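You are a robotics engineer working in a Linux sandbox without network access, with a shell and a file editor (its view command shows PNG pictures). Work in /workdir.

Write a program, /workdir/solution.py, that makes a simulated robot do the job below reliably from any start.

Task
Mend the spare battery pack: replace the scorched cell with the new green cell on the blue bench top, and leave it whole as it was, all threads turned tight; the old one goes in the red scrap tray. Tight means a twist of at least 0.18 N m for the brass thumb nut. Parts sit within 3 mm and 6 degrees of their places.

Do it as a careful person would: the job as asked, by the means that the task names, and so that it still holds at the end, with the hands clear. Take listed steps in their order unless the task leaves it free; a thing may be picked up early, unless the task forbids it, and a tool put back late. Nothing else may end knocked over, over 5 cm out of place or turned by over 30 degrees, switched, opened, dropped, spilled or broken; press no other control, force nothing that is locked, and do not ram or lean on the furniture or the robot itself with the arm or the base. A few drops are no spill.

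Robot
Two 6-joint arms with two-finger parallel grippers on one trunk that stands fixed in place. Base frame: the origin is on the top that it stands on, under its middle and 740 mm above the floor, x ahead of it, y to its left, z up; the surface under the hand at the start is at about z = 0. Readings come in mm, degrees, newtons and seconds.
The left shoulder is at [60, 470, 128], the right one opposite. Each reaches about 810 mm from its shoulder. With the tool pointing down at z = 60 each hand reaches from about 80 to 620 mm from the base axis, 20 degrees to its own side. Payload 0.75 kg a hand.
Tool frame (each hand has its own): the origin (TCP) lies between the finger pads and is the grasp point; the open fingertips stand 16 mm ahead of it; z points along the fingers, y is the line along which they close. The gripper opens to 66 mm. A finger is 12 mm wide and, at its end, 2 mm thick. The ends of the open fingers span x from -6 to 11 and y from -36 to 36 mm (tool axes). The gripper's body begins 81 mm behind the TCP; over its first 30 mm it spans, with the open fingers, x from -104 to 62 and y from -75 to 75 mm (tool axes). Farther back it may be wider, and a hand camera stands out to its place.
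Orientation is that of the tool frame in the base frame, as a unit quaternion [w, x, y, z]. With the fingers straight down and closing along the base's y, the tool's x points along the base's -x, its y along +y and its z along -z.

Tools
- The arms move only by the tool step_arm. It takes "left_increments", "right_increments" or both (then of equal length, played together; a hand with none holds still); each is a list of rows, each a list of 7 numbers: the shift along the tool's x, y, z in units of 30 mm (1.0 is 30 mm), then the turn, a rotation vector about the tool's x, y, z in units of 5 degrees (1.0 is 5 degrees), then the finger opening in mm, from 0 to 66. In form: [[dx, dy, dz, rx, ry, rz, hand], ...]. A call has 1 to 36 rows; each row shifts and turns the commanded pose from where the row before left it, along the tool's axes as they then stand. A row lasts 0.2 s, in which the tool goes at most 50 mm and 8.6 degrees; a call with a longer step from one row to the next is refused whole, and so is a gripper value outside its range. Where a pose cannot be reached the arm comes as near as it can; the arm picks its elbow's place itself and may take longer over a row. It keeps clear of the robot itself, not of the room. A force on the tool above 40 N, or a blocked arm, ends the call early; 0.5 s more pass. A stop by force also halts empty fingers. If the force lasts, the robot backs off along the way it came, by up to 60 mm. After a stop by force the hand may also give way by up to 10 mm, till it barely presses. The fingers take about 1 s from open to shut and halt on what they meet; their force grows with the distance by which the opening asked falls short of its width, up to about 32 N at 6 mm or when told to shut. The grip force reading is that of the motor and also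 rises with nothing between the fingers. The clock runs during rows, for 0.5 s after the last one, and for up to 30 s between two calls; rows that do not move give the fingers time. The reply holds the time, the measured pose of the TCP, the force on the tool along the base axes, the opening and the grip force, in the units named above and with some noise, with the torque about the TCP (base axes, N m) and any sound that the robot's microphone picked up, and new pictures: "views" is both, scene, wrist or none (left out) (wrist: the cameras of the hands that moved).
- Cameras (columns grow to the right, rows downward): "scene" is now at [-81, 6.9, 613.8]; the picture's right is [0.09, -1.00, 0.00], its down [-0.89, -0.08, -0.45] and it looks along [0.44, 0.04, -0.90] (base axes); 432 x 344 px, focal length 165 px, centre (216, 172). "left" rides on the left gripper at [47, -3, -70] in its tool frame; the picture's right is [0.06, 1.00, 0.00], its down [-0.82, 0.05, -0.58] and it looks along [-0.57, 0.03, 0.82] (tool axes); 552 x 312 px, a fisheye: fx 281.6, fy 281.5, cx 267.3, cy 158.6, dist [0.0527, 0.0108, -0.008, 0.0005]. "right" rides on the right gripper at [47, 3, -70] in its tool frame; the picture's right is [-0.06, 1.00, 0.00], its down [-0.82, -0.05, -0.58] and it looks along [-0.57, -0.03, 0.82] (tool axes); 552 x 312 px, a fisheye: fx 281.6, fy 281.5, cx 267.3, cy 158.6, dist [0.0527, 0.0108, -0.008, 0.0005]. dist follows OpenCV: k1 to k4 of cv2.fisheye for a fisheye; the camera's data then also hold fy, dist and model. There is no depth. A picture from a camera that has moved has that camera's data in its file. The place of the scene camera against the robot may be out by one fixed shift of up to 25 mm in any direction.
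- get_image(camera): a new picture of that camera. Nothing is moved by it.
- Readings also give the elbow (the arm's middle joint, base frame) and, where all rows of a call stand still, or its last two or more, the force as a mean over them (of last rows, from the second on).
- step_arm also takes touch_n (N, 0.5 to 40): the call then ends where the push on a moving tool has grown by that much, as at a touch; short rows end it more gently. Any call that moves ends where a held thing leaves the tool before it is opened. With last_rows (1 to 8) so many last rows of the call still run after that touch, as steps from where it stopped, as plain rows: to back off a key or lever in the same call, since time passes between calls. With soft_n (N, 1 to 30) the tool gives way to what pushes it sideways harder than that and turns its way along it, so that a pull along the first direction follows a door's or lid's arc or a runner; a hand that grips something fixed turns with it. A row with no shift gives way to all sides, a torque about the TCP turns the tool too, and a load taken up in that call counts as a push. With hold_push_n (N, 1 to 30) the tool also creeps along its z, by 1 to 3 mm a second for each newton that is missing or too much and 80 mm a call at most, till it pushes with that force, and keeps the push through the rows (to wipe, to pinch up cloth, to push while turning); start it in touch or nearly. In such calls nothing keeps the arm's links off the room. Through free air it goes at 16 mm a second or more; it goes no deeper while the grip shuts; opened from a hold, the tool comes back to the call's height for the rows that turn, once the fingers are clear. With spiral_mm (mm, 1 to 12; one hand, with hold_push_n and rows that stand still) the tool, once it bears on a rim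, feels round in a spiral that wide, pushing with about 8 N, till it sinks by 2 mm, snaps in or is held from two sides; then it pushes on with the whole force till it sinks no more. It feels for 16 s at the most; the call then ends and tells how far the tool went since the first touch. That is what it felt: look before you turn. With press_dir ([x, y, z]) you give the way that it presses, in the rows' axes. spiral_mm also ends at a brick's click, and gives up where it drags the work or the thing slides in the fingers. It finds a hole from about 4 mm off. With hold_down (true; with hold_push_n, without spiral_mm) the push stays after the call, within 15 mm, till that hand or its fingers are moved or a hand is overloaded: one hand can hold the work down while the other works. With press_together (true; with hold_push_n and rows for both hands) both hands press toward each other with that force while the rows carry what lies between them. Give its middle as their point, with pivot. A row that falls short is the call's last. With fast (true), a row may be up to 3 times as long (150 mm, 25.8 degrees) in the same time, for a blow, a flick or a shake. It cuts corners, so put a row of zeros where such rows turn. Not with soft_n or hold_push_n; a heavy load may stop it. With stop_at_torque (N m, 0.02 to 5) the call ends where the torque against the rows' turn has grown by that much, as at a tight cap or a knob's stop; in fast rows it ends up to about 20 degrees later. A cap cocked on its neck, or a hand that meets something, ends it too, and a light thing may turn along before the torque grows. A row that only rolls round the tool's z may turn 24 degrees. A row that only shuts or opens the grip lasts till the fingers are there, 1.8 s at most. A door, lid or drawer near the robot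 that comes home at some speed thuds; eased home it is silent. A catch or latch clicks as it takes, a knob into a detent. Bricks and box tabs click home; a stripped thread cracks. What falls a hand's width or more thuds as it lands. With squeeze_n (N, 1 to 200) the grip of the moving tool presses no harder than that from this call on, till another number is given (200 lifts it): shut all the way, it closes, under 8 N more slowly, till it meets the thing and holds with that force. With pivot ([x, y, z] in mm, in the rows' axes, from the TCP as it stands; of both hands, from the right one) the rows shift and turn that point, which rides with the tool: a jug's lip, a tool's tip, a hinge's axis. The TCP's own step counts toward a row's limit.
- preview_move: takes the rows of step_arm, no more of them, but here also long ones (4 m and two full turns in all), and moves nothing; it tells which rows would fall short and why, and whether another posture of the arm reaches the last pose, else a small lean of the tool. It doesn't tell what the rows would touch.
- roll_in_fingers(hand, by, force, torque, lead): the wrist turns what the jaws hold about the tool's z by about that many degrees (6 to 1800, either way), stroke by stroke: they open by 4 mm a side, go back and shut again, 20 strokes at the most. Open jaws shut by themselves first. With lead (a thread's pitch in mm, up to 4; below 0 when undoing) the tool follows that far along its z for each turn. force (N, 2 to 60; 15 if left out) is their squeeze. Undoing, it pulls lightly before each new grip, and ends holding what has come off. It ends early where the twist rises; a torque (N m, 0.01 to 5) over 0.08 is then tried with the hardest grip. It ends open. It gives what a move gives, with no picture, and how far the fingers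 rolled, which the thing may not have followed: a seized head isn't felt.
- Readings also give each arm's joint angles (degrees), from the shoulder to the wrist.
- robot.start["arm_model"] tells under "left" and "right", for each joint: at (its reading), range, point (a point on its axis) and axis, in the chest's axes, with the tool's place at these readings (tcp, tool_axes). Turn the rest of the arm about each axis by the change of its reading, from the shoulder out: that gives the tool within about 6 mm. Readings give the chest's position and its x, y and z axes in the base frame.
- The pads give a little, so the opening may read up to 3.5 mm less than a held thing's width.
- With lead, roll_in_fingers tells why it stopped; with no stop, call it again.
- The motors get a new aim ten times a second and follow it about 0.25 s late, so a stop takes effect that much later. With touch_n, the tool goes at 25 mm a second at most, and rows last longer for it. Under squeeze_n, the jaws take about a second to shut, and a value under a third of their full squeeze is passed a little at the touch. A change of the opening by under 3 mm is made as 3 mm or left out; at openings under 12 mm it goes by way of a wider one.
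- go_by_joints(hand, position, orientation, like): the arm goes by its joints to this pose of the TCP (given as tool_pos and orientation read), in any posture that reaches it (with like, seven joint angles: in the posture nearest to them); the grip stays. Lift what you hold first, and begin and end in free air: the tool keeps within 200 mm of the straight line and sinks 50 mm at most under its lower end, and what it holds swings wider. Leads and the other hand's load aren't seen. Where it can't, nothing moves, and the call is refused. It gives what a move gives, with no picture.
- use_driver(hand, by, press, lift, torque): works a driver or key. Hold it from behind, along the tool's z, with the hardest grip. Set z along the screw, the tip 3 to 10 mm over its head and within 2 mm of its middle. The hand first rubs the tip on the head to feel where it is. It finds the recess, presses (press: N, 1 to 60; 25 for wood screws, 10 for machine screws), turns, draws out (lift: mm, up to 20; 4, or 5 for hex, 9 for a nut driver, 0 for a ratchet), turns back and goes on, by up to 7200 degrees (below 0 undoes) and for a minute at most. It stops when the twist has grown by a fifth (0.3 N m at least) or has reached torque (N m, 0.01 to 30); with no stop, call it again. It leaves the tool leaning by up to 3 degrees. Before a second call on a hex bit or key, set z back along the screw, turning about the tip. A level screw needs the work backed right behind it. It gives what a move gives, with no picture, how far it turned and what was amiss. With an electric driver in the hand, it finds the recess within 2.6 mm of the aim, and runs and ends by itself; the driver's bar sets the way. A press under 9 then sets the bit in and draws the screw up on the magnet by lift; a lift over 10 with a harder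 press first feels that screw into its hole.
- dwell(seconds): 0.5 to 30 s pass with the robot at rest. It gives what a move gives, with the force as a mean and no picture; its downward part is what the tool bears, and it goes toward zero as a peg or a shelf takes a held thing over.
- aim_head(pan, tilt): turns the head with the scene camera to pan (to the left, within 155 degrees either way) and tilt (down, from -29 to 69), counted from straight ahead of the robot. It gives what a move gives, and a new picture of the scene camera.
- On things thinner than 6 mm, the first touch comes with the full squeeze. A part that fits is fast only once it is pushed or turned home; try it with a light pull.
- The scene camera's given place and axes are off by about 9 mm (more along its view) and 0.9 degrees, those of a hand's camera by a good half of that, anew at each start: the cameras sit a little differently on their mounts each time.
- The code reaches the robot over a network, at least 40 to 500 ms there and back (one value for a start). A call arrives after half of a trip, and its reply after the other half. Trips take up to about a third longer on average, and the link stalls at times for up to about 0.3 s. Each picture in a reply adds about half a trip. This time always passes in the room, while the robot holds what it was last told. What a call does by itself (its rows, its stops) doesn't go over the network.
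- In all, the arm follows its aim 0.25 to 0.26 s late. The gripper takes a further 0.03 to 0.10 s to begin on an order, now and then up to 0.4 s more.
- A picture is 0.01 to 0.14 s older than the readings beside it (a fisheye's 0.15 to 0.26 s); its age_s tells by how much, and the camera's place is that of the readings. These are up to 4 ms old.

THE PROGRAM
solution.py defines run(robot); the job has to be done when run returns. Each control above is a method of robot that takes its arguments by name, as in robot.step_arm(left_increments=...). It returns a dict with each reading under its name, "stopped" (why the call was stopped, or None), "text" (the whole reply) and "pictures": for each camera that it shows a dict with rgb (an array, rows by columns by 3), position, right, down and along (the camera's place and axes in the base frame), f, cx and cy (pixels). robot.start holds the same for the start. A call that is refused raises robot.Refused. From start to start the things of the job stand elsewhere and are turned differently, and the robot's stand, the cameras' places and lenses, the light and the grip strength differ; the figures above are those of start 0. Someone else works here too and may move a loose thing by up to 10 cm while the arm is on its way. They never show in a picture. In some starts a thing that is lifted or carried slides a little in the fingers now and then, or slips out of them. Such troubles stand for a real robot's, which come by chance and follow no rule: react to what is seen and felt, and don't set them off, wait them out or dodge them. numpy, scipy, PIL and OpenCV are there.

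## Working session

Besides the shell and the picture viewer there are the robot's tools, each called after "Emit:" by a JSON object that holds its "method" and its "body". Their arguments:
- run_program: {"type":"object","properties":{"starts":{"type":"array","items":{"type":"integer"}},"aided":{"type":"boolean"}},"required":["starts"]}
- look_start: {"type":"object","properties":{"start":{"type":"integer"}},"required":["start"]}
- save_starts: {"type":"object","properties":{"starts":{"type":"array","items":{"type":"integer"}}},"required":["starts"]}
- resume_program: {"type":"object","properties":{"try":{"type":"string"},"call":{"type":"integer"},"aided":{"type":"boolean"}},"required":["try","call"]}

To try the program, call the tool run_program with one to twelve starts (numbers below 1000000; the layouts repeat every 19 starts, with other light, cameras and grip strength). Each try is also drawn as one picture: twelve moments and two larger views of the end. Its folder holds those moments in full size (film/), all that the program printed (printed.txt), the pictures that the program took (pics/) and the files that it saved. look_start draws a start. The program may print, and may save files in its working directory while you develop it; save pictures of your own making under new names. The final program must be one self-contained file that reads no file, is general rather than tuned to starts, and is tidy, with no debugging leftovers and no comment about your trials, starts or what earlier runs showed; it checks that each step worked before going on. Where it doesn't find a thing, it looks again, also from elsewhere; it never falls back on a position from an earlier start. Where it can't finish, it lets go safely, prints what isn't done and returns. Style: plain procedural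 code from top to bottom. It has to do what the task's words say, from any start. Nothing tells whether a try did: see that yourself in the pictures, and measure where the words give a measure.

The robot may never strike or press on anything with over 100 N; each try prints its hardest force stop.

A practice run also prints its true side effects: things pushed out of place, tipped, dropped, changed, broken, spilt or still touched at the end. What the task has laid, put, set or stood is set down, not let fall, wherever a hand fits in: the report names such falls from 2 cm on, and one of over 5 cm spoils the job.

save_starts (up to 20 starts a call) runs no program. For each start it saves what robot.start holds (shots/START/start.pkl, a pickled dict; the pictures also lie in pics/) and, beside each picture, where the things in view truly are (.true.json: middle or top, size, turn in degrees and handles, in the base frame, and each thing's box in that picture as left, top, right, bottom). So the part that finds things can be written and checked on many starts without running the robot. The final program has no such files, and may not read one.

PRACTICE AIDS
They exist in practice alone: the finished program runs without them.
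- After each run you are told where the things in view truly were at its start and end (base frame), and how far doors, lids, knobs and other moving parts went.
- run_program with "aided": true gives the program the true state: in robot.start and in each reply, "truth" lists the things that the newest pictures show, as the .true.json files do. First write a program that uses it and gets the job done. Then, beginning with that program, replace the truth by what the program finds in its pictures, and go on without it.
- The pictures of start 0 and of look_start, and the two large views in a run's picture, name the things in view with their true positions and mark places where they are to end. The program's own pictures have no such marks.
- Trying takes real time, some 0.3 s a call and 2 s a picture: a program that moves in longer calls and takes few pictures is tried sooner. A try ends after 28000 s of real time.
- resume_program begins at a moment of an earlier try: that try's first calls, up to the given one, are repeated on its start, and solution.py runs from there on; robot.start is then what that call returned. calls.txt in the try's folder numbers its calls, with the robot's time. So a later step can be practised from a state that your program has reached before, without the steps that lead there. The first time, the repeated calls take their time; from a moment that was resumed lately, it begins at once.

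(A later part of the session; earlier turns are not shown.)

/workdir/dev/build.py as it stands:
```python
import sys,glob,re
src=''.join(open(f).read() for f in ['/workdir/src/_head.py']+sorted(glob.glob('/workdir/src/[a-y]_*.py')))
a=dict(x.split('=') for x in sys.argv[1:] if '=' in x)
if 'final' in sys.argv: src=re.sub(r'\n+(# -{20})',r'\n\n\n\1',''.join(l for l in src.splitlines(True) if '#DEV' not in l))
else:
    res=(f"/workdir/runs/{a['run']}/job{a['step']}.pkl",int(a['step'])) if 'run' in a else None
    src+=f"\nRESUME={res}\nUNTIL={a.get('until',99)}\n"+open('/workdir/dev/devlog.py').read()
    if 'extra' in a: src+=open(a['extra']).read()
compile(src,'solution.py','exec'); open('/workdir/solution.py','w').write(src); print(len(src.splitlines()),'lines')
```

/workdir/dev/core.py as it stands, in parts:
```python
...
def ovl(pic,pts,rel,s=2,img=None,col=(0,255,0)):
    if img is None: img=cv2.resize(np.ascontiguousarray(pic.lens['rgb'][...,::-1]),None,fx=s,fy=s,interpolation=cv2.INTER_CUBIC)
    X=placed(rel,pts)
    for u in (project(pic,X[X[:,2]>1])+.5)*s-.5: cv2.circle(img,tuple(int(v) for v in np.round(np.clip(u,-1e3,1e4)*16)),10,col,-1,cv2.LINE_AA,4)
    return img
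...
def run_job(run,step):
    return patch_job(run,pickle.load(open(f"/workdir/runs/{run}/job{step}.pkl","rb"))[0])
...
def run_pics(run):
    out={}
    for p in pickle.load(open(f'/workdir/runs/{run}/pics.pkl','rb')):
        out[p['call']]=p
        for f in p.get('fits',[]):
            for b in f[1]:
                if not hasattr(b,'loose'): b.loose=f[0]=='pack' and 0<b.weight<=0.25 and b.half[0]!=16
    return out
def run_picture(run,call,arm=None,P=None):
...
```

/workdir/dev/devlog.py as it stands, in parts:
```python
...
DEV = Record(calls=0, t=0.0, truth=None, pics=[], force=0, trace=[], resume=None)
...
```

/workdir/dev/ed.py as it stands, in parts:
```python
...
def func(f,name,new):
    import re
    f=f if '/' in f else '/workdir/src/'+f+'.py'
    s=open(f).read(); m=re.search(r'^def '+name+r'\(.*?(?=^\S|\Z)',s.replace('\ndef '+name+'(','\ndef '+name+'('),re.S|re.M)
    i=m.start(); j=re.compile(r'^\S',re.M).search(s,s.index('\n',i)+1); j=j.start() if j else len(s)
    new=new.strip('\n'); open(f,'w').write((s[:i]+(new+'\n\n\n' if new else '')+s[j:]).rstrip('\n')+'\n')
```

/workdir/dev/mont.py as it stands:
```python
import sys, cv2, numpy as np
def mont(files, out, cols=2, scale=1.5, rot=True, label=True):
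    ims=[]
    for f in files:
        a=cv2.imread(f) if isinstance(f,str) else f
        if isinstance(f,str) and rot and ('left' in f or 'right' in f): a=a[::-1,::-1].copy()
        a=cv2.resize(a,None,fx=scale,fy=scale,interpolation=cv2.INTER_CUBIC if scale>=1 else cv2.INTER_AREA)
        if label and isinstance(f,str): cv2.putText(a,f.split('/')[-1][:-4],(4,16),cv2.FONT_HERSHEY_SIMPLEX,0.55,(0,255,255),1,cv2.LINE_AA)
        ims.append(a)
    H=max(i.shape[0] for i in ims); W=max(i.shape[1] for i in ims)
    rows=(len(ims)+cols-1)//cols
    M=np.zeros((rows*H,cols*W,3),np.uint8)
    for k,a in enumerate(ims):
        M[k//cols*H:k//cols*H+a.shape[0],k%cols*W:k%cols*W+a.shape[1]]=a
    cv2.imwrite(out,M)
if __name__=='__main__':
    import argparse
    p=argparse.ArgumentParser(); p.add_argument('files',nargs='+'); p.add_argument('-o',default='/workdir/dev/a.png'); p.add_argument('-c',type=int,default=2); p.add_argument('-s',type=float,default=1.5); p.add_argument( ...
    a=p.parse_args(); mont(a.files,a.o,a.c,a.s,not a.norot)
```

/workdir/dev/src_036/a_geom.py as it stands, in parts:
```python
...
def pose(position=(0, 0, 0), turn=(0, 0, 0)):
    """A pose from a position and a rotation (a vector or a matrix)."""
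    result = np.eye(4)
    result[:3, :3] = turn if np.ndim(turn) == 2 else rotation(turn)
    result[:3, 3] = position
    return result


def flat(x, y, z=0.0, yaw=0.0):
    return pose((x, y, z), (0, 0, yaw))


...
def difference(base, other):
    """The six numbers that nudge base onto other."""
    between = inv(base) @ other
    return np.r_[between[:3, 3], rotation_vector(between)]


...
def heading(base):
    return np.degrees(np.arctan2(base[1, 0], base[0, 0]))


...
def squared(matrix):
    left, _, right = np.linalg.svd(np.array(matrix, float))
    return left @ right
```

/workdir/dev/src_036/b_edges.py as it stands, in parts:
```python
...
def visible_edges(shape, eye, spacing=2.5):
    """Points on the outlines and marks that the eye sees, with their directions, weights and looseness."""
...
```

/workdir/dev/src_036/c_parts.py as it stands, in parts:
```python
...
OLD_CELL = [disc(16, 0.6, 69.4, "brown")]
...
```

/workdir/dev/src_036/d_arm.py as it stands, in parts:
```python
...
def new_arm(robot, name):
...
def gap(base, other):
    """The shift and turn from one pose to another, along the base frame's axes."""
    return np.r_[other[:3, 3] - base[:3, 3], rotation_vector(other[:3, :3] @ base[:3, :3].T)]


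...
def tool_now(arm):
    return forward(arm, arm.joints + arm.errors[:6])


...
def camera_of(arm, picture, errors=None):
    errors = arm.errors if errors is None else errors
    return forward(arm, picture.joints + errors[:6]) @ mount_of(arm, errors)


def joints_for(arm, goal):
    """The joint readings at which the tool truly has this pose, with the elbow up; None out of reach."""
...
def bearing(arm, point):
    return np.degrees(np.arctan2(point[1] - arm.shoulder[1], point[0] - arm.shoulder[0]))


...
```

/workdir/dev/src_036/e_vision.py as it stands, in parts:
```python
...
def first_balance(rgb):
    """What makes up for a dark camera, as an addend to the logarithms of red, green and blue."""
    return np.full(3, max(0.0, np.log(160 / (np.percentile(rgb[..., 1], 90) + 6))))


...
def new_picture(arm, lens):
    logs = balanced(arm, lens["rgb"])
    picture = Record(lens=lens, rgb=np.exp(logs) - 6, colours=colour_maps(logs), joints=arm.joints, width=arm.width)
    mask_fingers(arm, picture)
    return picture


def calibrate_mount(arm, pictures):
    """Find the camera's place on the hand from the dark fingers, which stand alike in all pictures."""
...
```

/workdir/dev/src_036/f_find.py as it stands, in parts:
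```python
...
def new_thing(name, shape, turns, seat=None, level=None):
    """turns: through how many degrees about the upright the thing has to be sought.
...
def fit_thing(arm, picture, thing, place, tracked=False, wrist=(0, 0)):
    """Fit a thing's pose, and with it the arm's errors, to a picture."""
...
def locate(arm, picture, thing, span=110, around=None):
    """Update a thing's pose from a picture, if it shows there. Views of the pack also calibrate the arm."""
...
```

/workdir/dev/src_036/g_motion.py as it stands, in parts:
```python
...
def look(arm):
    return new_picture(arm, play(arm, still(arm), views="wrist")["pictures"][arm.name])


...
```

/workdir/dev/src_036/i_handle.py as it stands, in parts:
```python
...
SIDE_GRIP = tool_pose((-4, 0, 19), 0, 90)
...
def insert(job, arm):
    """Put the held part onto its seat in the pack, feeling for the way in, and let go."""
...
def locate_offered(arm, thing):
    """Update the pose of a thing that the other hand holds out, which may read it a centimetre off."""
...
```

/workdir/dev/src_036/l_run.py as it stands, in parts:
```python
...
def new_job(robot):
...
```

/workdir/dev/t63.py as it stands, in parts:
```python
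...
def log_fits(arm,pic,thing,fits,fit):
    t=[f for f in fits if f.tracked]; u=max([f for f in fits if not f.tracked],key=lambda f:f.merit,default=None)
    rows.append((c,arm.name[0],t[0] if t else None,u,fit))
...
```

```bash
cd /workdir && cat > dev/offer2.py <<'EOF'
exec(open('/workdir/dev/core.py').read())
run='037_start1015'
st=pickle.load(open('/workdir/shots/8/start.pkl','rb'))
arm=new_arm(Record(start=st),'right')
def pic(n):
    f=f'/workdir/runs/{run}/pics/{n:03d}_right'
    lens=json.load(open(f+'.json')); lens['rgb']=cv2.imread(f+'.png')[...,::-1]
    return new_picture(arm,lens)
arm.balance=first_balance(cv2.imread(f'/workdir/runs/{run}/pics/000_right.png')[...,::-1])
arm.width=66
print(calibrate_mount(arm,[pic(n) for n in (31,34,36)]),arm.errors)
arm.doubt[:6,:6]*=0.02
ims=[]
for n,d in ((382,70),(384,36),(389,95),(395,55),(400,80),(402,36)):
    arm.width=58; p=pic(n)
    prior=tool_now(arm)@pose((0,0,d))@inv(SIDE_GRIP)
    seen=new_thing('old cell',OLD_CELL,360); seen.doubt=np.array([4,4,3,1,1,1]); seen.pose=prior
    t=time.time()
    fits=[(s,fit_thing(arm,p,seen,prior@pose(s))) for s in product((0,-8,8),(0,-8,8,-16,16,-24,24),(0,-8,8))]
    print(n,d,round(time.time()-t,1))
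    for s,f in sorted(fits,key=lambda e:-e[1].support)[:5]:
        print('   ',s,'%.2f %.2f %d'%(f.share,f.colour,f.support),difference(inv(camera_of(arm,p))@prior,f.relative))
    f=max(fits,key=lambda e:e[1].support)[1]; r0=inv(camera_of(arm,p))@prior
    img=ovl(p,visible_edges(OLD_CELL,inv(r0)[:3,3],3)[0],r0,1.5,None,(0,0,255))
    ims.append(ovl(p,visible_edges(OLD_CELL,inv(f.relative)[:3,3],3)[0],f.relative,1.5,img))
mont(ims,'/workdir/dev/a.png',2,1)
EOF
python3 dev/offer2.py
```

```text
True [ 0.    0.    0.    0.    0.    0.    4.11 -1.4   5.88 -0.17  0.08  0.32]
382 70 9.0
    (8, 16, 8) 0.68 0.41 53 [ 6.28 16.46  5.51 -1.06  0.33  0.09]
    (0, 16, 8) 0.67 0.42 51 [ 5.23 16.38  5.45 -1.13  0.99  0.05]
    (8, 24, 8) 0.67 0.41 50 [ 6.38 16.52  5.51 -1.01  0.24 -0.16]
    (0, 16, 0) 0.66 0.42 47 [ 5.05 16.36  5.38 -1.09  0.83  0.03]
    (8, 16, 0) 0.64 0.26 42 [10.62 15.71  3.47 -2.27  0.16  0.1 ]
384 36 6.7
    (8, 16, 8) 0.71 0.29 56 [ 8.25 17.19  5.41 -1.41  0.19  0.11]
    (0, 16, 0) 0.70 0.29 47 [ 7.69 17.17  5.34 -1.4   0.54  0.06]
    (8, 16, 0) 0.51 -0.03 28 [ 8.14 16.96 -0.4  -1.38 -0.13  0.11]
    (8, 16, -8) 0.49 -0.04 26 [ 8.89 17.04 -6.6  -1.36  0.15  0.1 ]
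    (-8, 16, 0) 0.46 0.40 22 [-6.71 17.96  1.55 -0.46 -0.04  0.06]
389 95 5.8
    (8, 16, 8) 0.69 0.61 54 [ 8.61 16.05  5.31 -1.84  0.47  0.1 ]
    (8, 16, 0) 0.68 0.62 50 [ 7.91 16.04  5.08 -1.9  -0.02  0.1 ]
    (0, 16, 8) 0.64 0.62 45 [ 5.64 16.5   4.91 -0.55  0.89  0.02]
    (0, 16, 0) 0.63 0.61 42 [ 5.58 16.52  4.84 -0.43  0.65  0.  ]
    (-8, -16, 8) 0.49 -0.64 25 [ -8.51 -14.91   9.88  -1.5   -0.22   0.12]
395 55 6.4
    (8, 16, 0) 0.67 0.40 53 [ 7.21 16.36  3.39 -1.25  0.27  0.08]
    (8, 16, 8) 0.67 0.40 52 [ 7.05 16.34  3.41 -1.27  0.45  0.09]
    (0, 16, 0) 0.67 0.41 48 [ 6.32 16.34  3.34 -1.27  0.83  0.04]
    (8, -16, 8) 0.50 -0.60 26 [  7.87 -15.78   7.    -2.12  -0.17   0.13]
    (8, 16, -8) 0.46 -0.00 23 [ 8.72 16.42 -5.8  -1.31  0.36  0.08]
400 80 6.9
    (8, 16, 8) 0.70 0.50 58 [ 7.52 17.89  6.53 -1.28  0.3   0.14]
    (8, 24, 8) 0.70 0.50 56 [ 7.57 17.93  6.53 -1.24  0.27 -0.12]
    (0, 16, 8) 0.68 0.50 50 [ 6.56 17.84  6.45 -1.23  0.81  0.09]
    (0, 16, 0) 0.68 0.49 48 [ 6.66 17.85  6.42 -1.2   0.61  0.08]
    (8, 16, 0) 0.59 0.39 34 [ 9.88 17.5   4.19 -2.25  0.33  0.16]
402 36 6.8
    (8, 16, 8) 0.69 0.30 55 [ 7.34 16.31  4.1  -1.23  0.34  0.09]
    (0, 16, 0) 0.68 0.30 49 [ 6.63 16.31  4.01 -1.21  0.74  0.03]
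    (8, 16, 0) 0.50 -0.03 27 [ 7.39 16.16 -1.85 -1.05 -0.42  0.07]
    (8, 16, -8) 0.47 -0.11 24 [ 9.24 16.25 -7.99 -1.44  0.21  0.08]
    (-8, 16, 0) 0.45 0.40 21 [-7.59 17.3   0.29 -0.26 -0.14  0.04]
```

View /workdir/dev/a.png

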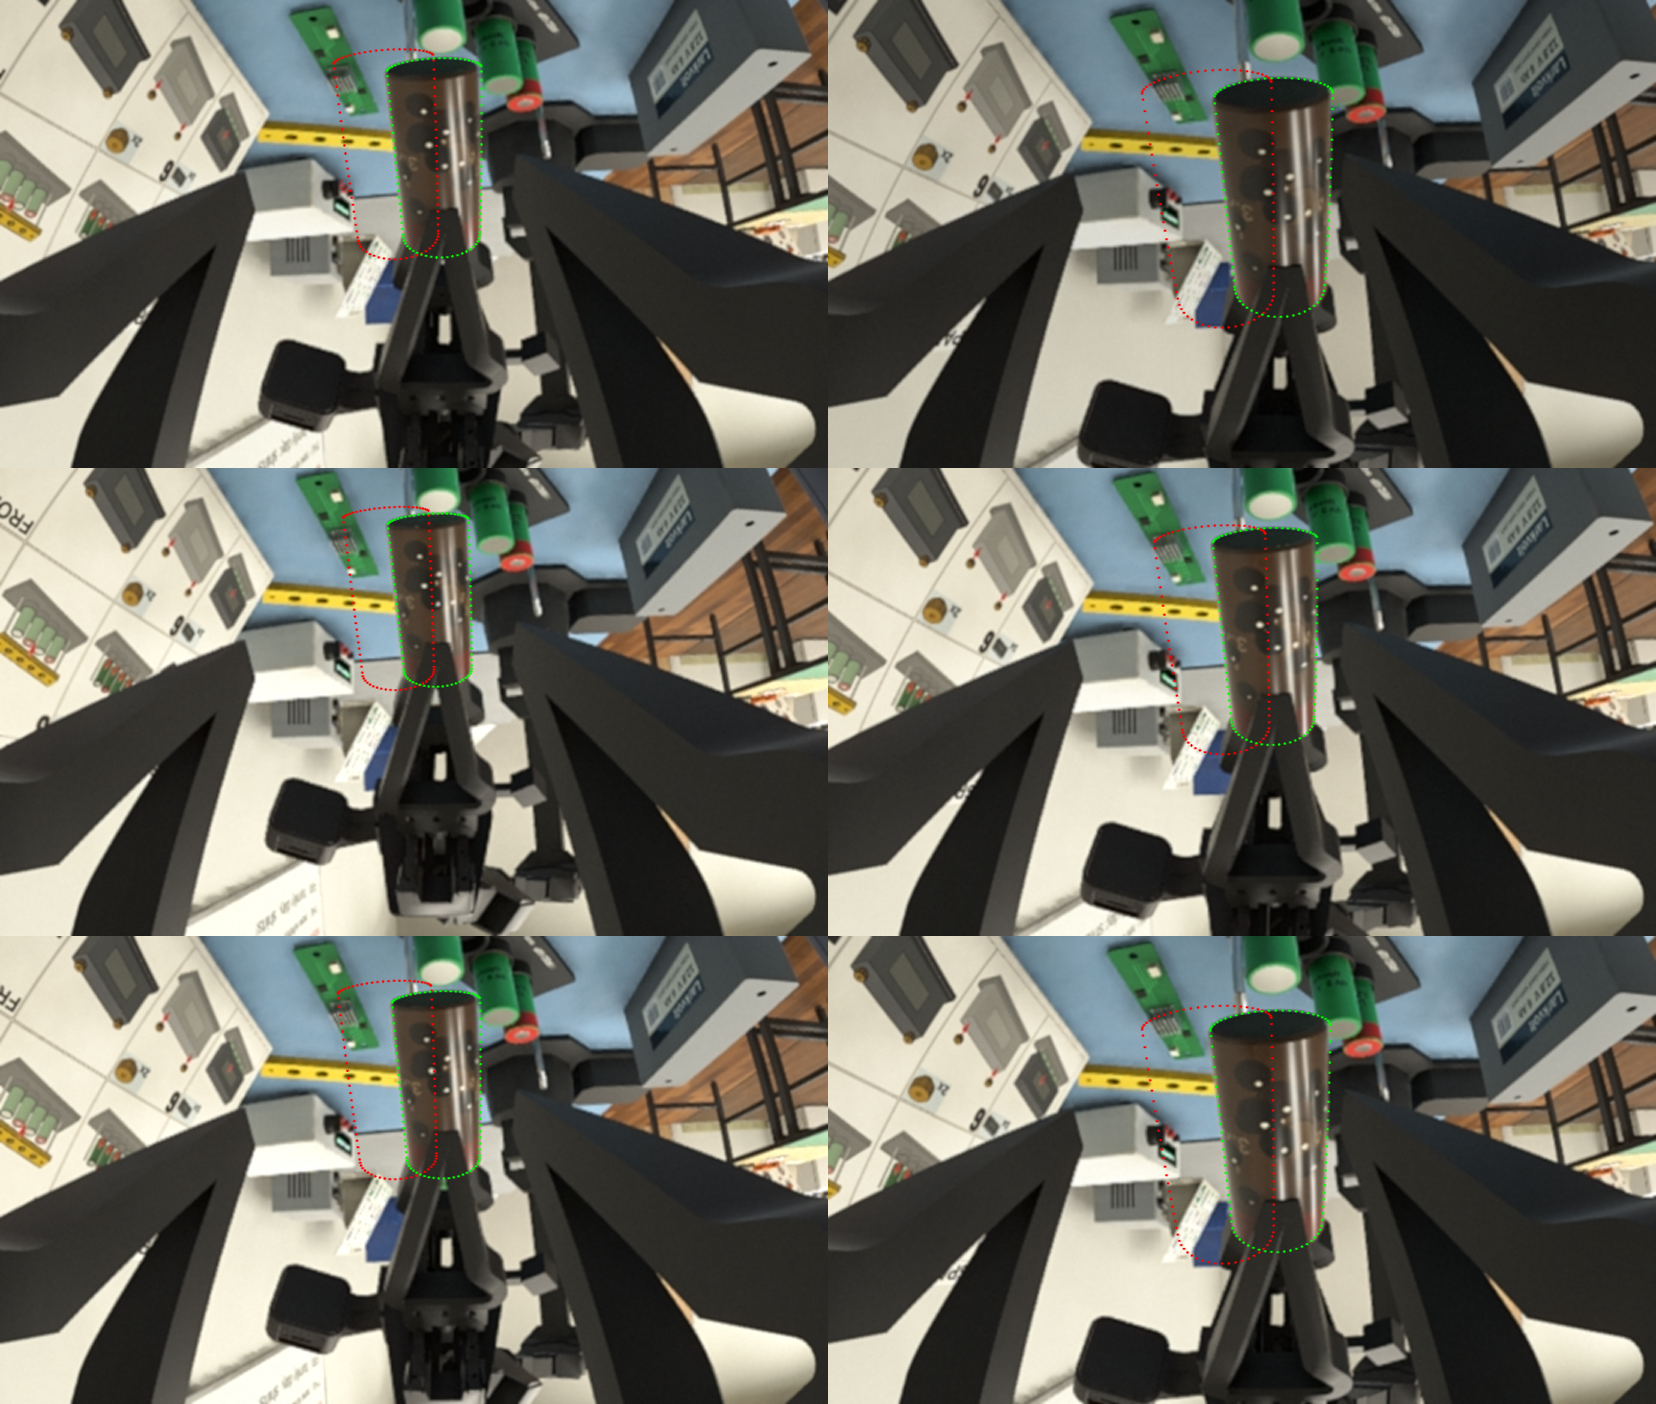

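```bash
cd /workdir && grep -h "swing" runs/02[678]_*/log.txt runs/03[456]*/log.txt | sort -u -k3 | awk '{print $3,$4,$5,$6,$7}' | tr '\n' '|'; cat > dev/offer3.py <<'EOF'
exec(open('/workdir/dev/core.py').read())
run=sys.argv[1]; S=int(run.split('start')[1])
for s in (S%19,S%19+19,S%19+38):
    st=pickle.load(open(f'/workdir/shots/{s}/start.pkl','rb')); print(new_arm(Record(start=st),'right').mount[:3,3],new_arm(Record(start=st),'left').mount[:3,3])
job=new_job(Record(start=st)); res={}
for arm in (job.left,job.right):
    fs=sorted(f[:-5] for f in glob.glob(f'/workdir/runs/{run}/pics/0*_{arm.name}.json'))[1:10]
    arm.balance=first_balance(cv2.imread(f'/workdir/runs/{run}/pics/000_{arm.name}.png')[...,::-1]); arm.width=66
    pics=[]
    for f in fs:
        lens=json.load(open(f+'.json')); lens['rgb']=cv2.imread(f+'.png')[...,::-1]
        cam=pose(lens['position'],squared([lens['right'],lens['down'],lens['along']]).T)
        arm.joints=joints_for(arm,cam@inv(arm.mount)); pics.append(new_picture(arm,lens))
    print(calibrate_mount(arm,pics[:3]))
    pack=job.pack
    if pack.pose is None: any(locate(arm,p,pack,320,flat(190,130)) for p in pics[:3])
    for f,p in zip(fs[3:],pics[3:]):
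        fit=locate(arm,p,pack); print(f[-9:],fit and ('%.2f'%fit.share,fit.tracked),pack.pose[:3,3],round(heading(pack.pose),1),arm.errors[:6])
    res[arm.name]=pack.pose
print(gap(res['left'],res['right']), bearing(job.right,res['left'][:3,3])-bearing(job.right,res['right'][:3,3]))
EOF
echo; python3 dev/offer3.py 037_start1015
```

```text
-0.03830394923187441 [ 0.91 5.37 -0.06|-0.09899542963333374 [-0.66 1.83 0.08 0.04|-0.10422717401640114 [-1.52 -2.78 -0.03 -0.02|-0.11864001623062848 [ 0.04 5.21 -0.04|-0.14826192352775536 [-0.61 2.91 -0.07 0.03|-0.1540335461506146 [-1.38 2.52 -0.02 -0.|-0.19039215309449276 [-2.48 -2.36 -0.09 0.14|-0.20357048655104393 [-1.71 1.65 0.05 0.06|-0.20603162926242646 [-2.12 1.25 -0.02 -0.04|-0.26065767029436415 [-3.09 1.81 -0.12 0.12|-0.3075368776979559 [-3.6 -2.06 -0.05 -0.02|-0.3178054414961764 [-3.51 -0.59 -0.15 0.16|-0.3297271767559522 [-3.9 2.06 -0.12 0.14|-0.6969799748200529 [-7.64 -0.35 -0.09 0.12|0.018483994366476963 [ 0.89 3.46 -0.01|0.0945706391191834 [ 1.58 1.44 0.|0.1909118127560845 [ 3.14 2.53 -0.01|0.1956121988991697 [ 2.14 0.13 -0.03|0.2596064297388807 [ 3.12 0.03 0.01|0.39600537820035697 [ 5.59 3.64 -0.03|0.7558727787122308 [ 7.28 2.99 0.01|0.8009682664770708 [ 9.66 1.93 0.06|1.0698491083964825 [12.19 0.6 -0.04 0.17|1.1510474011398486 [12.81 -1.33 -0.04 0.16|
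[ 47.37   3.13 -69.79] [ 46.75  -2.61 -70.41]
[ 47.51   2.92 -69.76] [ 47.32  -1.97 -70.56]
[ 47.1    2.67 -69.56] [ 47.46  -3.17 -70.31]
True
/012_left ('0.90', True) [151.4 162.1  -0. ] -55.0 [ 1.55  0.23  0.04 -3.59  0.12  0.38]
/015_left ('0.83', True) [151.22 161.84   0.  ] -54.5 [ 1.7   0.04  0.1  -3.55  0.22  1.02]
/018_left ('0.90', True) [151.37 162.01   0.  ] -54.5 [ 1.7   0.06  0.06 -3.62  0.27  1.03]
/021_left ('0.86', True) [151.79 162.44   0.01] -54.3 [ 1.81  0.08  0.09 -3.75  0.22  1.21]
/024_left ('0.82', True) [152.01 162.59   0.02] -54.2 [ 1.81  0.2  -0.01 -3.74  0.26  1.21]
/027_left ('0.86', True) [152.01 162.71   0.03] -54.2 [ 1.72  0.16  0.07 -3.74  0.26  1.24]
True
039_right ('0.89', False) [166.   155.2    0.01] -53.5 [-0.62 -0.67  0.18  1.49 -1.28 -1.74]
042_right ('0.87', True) [164.99 157.8   -0.02] -52.8 [-1.1  -0.51  0.29  2.01 -1.55 -2.92]
044_right ('0.94', True) [165.58 158.56  -0.01] -52.9 [-1.16 -0.38  0.17  2.   -1.59 -2.91]
047_right ('0.89', True) [166.7  161.38  -0.04] -53.2 [-0.83 -0.19 -0.03  2.   -1.94 -2.69]
049_right ('0.91', True) [166.6  161.35  -0.04] -53.2 [-0.87 -0.29  0.03  2.06 -2.02 -2.77]
052_right ('0.90', True) [166.95 162.32  -0.04] -53.3 [-0.88 -0.1  -0.03  2.   -2.12 -2.68]
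[14.95 -0.39 -0.07  0.18  0.01  0.93] 1.326235158831338
```

```bash
cd /workdir && cat > dev/offer4.py <<'EOF'
exec(open('/workdir/dev/core.py').read())
runs=[r for r in sorted(os.listdir('/workdir/runs')) if r[:3] in ('027','028') and os.path.exists(f'/workdir/runs/{r}/trace.pkl')][int(sys.argv[1])::2]
for run in runs:
    T={t['call']:t for t in pickle.load(open(f'/workdir/runs/{run}/trace.pkl','rb'))}
    P=run_pics(run); out=[]; done=set()
    for c,p in sorted(P.items()):
        if 'locate_offered' in T[c]['by'] and p.get('fits'):
            name,shape,rel,prior=p['fits'][-1]
            if name in done: continue
            done.add(name)
            job=run_job(run,7); arm,pic=run_picture(run,c,getattr(job,p['name']),P)
            seen=new_thing(name,shape,360); seen.doubt=np.array([4,4,3,1,1,1]); place=camera_of(arm,pic)@prior
            res=[]
            for drift in (0,-20,20):
                fits=[fit_thing(arm,pic,seen,flat(drift,0)@place@pose(s)) for s in product((0,-8,8),repeat=3)]
                f=max(fits,key=lambda f:f.support); res.append(f)
            out.append(name[:3]+' '+' '.join('%.2f/%.1f/%d(%d)'%(f.share,f.colour,f.support,norm(f.relative[:3,3]-res[0].relative[:3,3])) for f in res))
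    print(run,' | '.join(out),flush=True)
EOF
(OMP_NUM_THREADS=1 python3 dev/offer4.py 0 > dev/o0.txt 2>&1 &) ; OMP_NUM_THREADS=1 python3 dev/offer4.py 1 > dev/o1.txt 2>&1; sleep 15; cat dev/o0.txt dev/o1.txt
```

```text
027_start114 old 0.80/0.5/74(0) 0.47/-0.5/22(34) 0.48/0.4/26(12) | new 0.81/0.8/102(0) 0.44/0.1/30(9) 0.47/0.0/34(19)
027_start120 old 0.79/0.5/71(0) 0.44/-0.3/21(32) 0.48/0.6/25(10) | new 0.82/0.7/105(0) 0.56/0.1/47(4) 0.30/-0.1/14(16)
027_start124 old 0.71/0.6/56(0) 0.52/-0.4/27(29) 0.42/-0.1/19(33) | new 0.76/0.7/95(0) 0.42/-0.0/27(22) 0.65/0.8/70(9)
027_start126 old 0.73/0.5/60(0) 0.53/-0.1/31(26) 0.50/-0.6/26(33) | new 0.77/0.8/95(0) 0.46/0.0/27(22) 0.58/0.6/49(7)
027_start130 old 0.76/0.5/67(0) 0.45/-0.3/21(33) 0.47/0.4/24(12) | new 0.72/0.8/82(0) 0.43/0.0/26(13) 0.35/-0.0/18(20)
027_start21 old 0.77/0.4/69(0) 0.53/-0.3/28(32) 0.69/-0.8/47(31) | new 0.69/0.9/73(0) 0.31/-0.0/14(17) 0.35/-0.0/17(20)
028_start116 old 0.64/0.7/46(0) 0.43/-0.1/19(20) 0.51/-0.6/30(35) | new 0.74/0.9/82(0) 0.32/-0.0/15(10) 0.34/-0.0/18(14)
028_start118 old 0.70/0.5/59(0) 0.44/-0.4/21(28) 0.51/-0.2/27(34) | new 0.79/0.8/100(0) 0.48/-0.0/34(14) 0.33/-0.1/17(11)
028_start121 old 0.78/0.5/69(0) 0.50/-0.2/24(32) 0.58/-0.1/38(8) | new 0.76/0.7/92(0) 0.49/0.1/38(20) 0.39/-0.2/23(29)
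028_start128 old 0.80/0.4/74(0) 0.50/-0.5/25(32) 0.61/-0.5/38(31) | new 0.73/0.7/87(0) 0.38/0.0/20(13) 0.36/-0.1/22(13)
028_start130 old 0.73/0.5/62(0) 0.49/-0.3/25(27) 0.53/-0.6/28(35) | new 0.73/0.7/86(0) 0.45/0.1/31(10) 0.36/-0.0/20(14)
028_start142 
027_start115 old 0.80/0.5/73(0) 0.49/-0.5/25(23) 0.53/-0.0/32(19) | new 0.80/0.7/102(0) 0.42/0.1/26(12) 0.42/-0.1/27(21)
027_start123 old 0.77/0.4/68(0) 0.49/-0.3/27(28) 0.56/0.0/31(32) | new 0.77/0.8/93(0) 0.42/-0.0/26(12) 0.32/-0.1/15(15)
027_start125 old 0.72/0.4/61(0) 0.41/-0.3/21(27) 0.51/-0.7/26(32) | new 0.76/0.8/91(0) 0.39/0.0/20(14) 0.39/-0.1/24(17)
027_start127 old 0.77/0.5/68(0) 0.43/-0.5/19(32) 0.50/0.4/27(18) | new 0.80/0.8/100(0) 0.43/0.2/29(13) 0.37/-0.1/20(20)
027_start131 old 0.74/0.4/62(0) 0.50/-0.4/28(27) 0.60/-0.7/37(33) | new 0.83/0.8/114(0) 0.38/0.1/22(16) 0.42/0.4/28(10)
027_start27 old 0.78/0.6/68(0) 0.47/-0.5/23(33) 0.43/0.2/19(19) | new 0.76/0.7/90(0) 0.47/0.1/34(13) 0.26/-0.1/11(22)
028_start117 old 0.73/0.4/62(0) 0.47/-0.4/22(27) 0.49/-0.4/28(33) | new 0.84/0.7/115(0) 0.47/0.0/35(12) 0.79/0.7/97(5)
028_start119 old 0.79/0.5/74(0) 0.49/-0.4/24(29) 0.56/-0.4/34(33) | new 0.77/0.8/90(0) 0.42/-0.0/24(16) 0.36/-0.1/19(21)
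028_start122 old 0.78/0.7/67(0) 0.59/-0.8/33(35) 0.51/0.4/29(11) | new 0.82/0.7/109(0) 0.48/0.2/36(8) 0.28/-0.1/12(15)
028_start129 old 0.69/0.8/52(0) 0.40/-0.3/18(26) 0.55/-0.4/32(34) | new 0.80/0.6/104(0) 0.43/-0.0/26(11) 0.41/0.5/29(9)
028_start132 old 0.78/0.7/67(0) 0.48/-0.2/23(36) 0.46/-0.0/25(21) | new 0.78/0.7/95(0) 0.50/-0.0/37(8) 0.31/-0.0/14(17)
028_start145 old 0.80/0.4/74(0) 0.61/-0.3/34(33) 0.50/-0.7/26(32) | new 0.61/0.9/61(0) 0.44/-0.1/27(15) 0.41/-0.0/27(16)
```

View /workdir/runs/037_start1019/film.png

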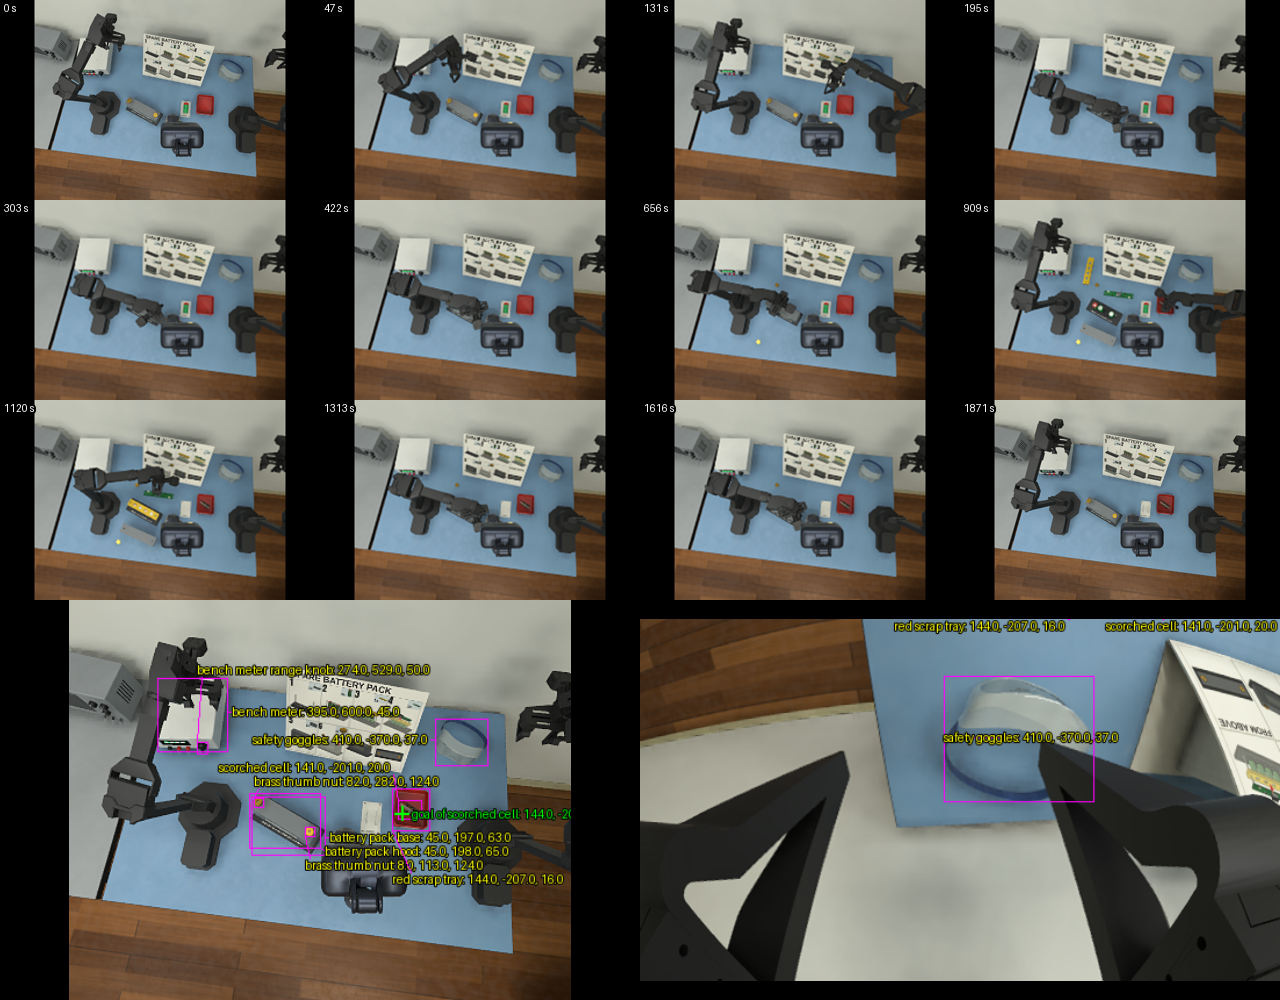

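```bash
cd /workdir && python3 - <<'EOF'
import sys; sys.path.insert(0,'/workdir/dev')
from ed import *
func('i_handle','locate_offered','''def locate_offered(arm, thing):
    """Update the pose of a thing that the other hand holds out; the arms may disagree on it, most of all in x."""
    picture = look(arm)
    fits = [fit_thing(arm, picture, thing, flat(drift, 0) @ thing.pose @ pose(step))
            for drift in (0, -20, 20) for step in product((0, -8, 8), repeat=3)]
    fit = max((f for f in fits if f.share > 0.55 and f.colour > 0), key=lambda f: f.support, default=None)
    log_fits(arm, picture, thing, fits, fit)  #DEV
    if fit:
        thing.pose = camera_of(arm, picture) @ fit.relative
    return fit is not None
''')
EOF
grep -n -A12 "def locate_offered" src/i_handle.py; python3 dev/build.py until=9
```

```text
343:def locate_offered(arm, thing):
344-    """Update the pose of a thing that the other hand holds out; the arms may disagree on it, most of all in x."""
345-    picture = look(arm)
346-    fits = [fit_thing(arm, picture, thing, flat(drift, 0) @ thing.pose @ pose(step))
347-            for drift in (0, -20, 20) for step in product((0, -8, 8), repeat=3)]
348-    fit = max((f for f in fits if f.share > 0.55 and f.colour > 0), key=lambda f: f.support, default=None)
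349-    log_fits(arm, picture, thing, fits, fit)  #DEV
350-    if fit:
351-        thing.pose = camera_of(arm, picture) @ fit.relative
352-    return fit is not None
353-
354-
355-def hand_over(giver, taker, meeting, grip):
1987 lines
```

Emit:
{"method": "run_program", "body": {"starts": [1015]}}

```text
start 1015: the program ran to its end; ended at 893 s after 383 calls; force stops 0; side effects: none; picture: runs/038_start1015/film.png
truly, at the start (base frame, mm): battery pack base middle [156.0, 162.0, 63.0], turned -53.0 degrees; green cell middle [202.0, -79.0, 22.0], turned -90.0 degrees; battery pack hood middle [156.0, 162.0, 65.0], turned -53.0 degrees; brass thumb nut middle [101.0, 236.0, 124.0], turned -53.0 degrees; brass thumb nut middle [211.0, 88.0, 124.0], turned -53.0 degrees; scrap top [240.0, -205.0, 4.0], turned -90.0 degrees; bench meter range knob middle [374.0, 529.0, 50.0], turned to 0.0 degrees (shut 0.0, open 180.0); safety goggles middle [510.0, -370.0, 37.0], turned -115.0 degrees; battery leaflet middle [482.0, 114.0, 133.0], turned -94.0 degrees; red scrap tray middle [240.0, -205.0, 16.0], turned -90.0 degrees; bench meter middle [495.0, 600.0, 45.0], turned -85.0 degrees
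truly, at the end (base frame, mm): 
truly, parts that move: bench meter range knob turns from 0 (shut) to 180 (open) degrees: 0 at the start, 0 to 0 on the way, 0 at the end
0:0 1:38 2:101 3:163 4:186 5:208 6:232 7:240 8:282 9:378 10:378 11:378 12:378 13:378 The pack is mended.
end call 383 t 892.9
```

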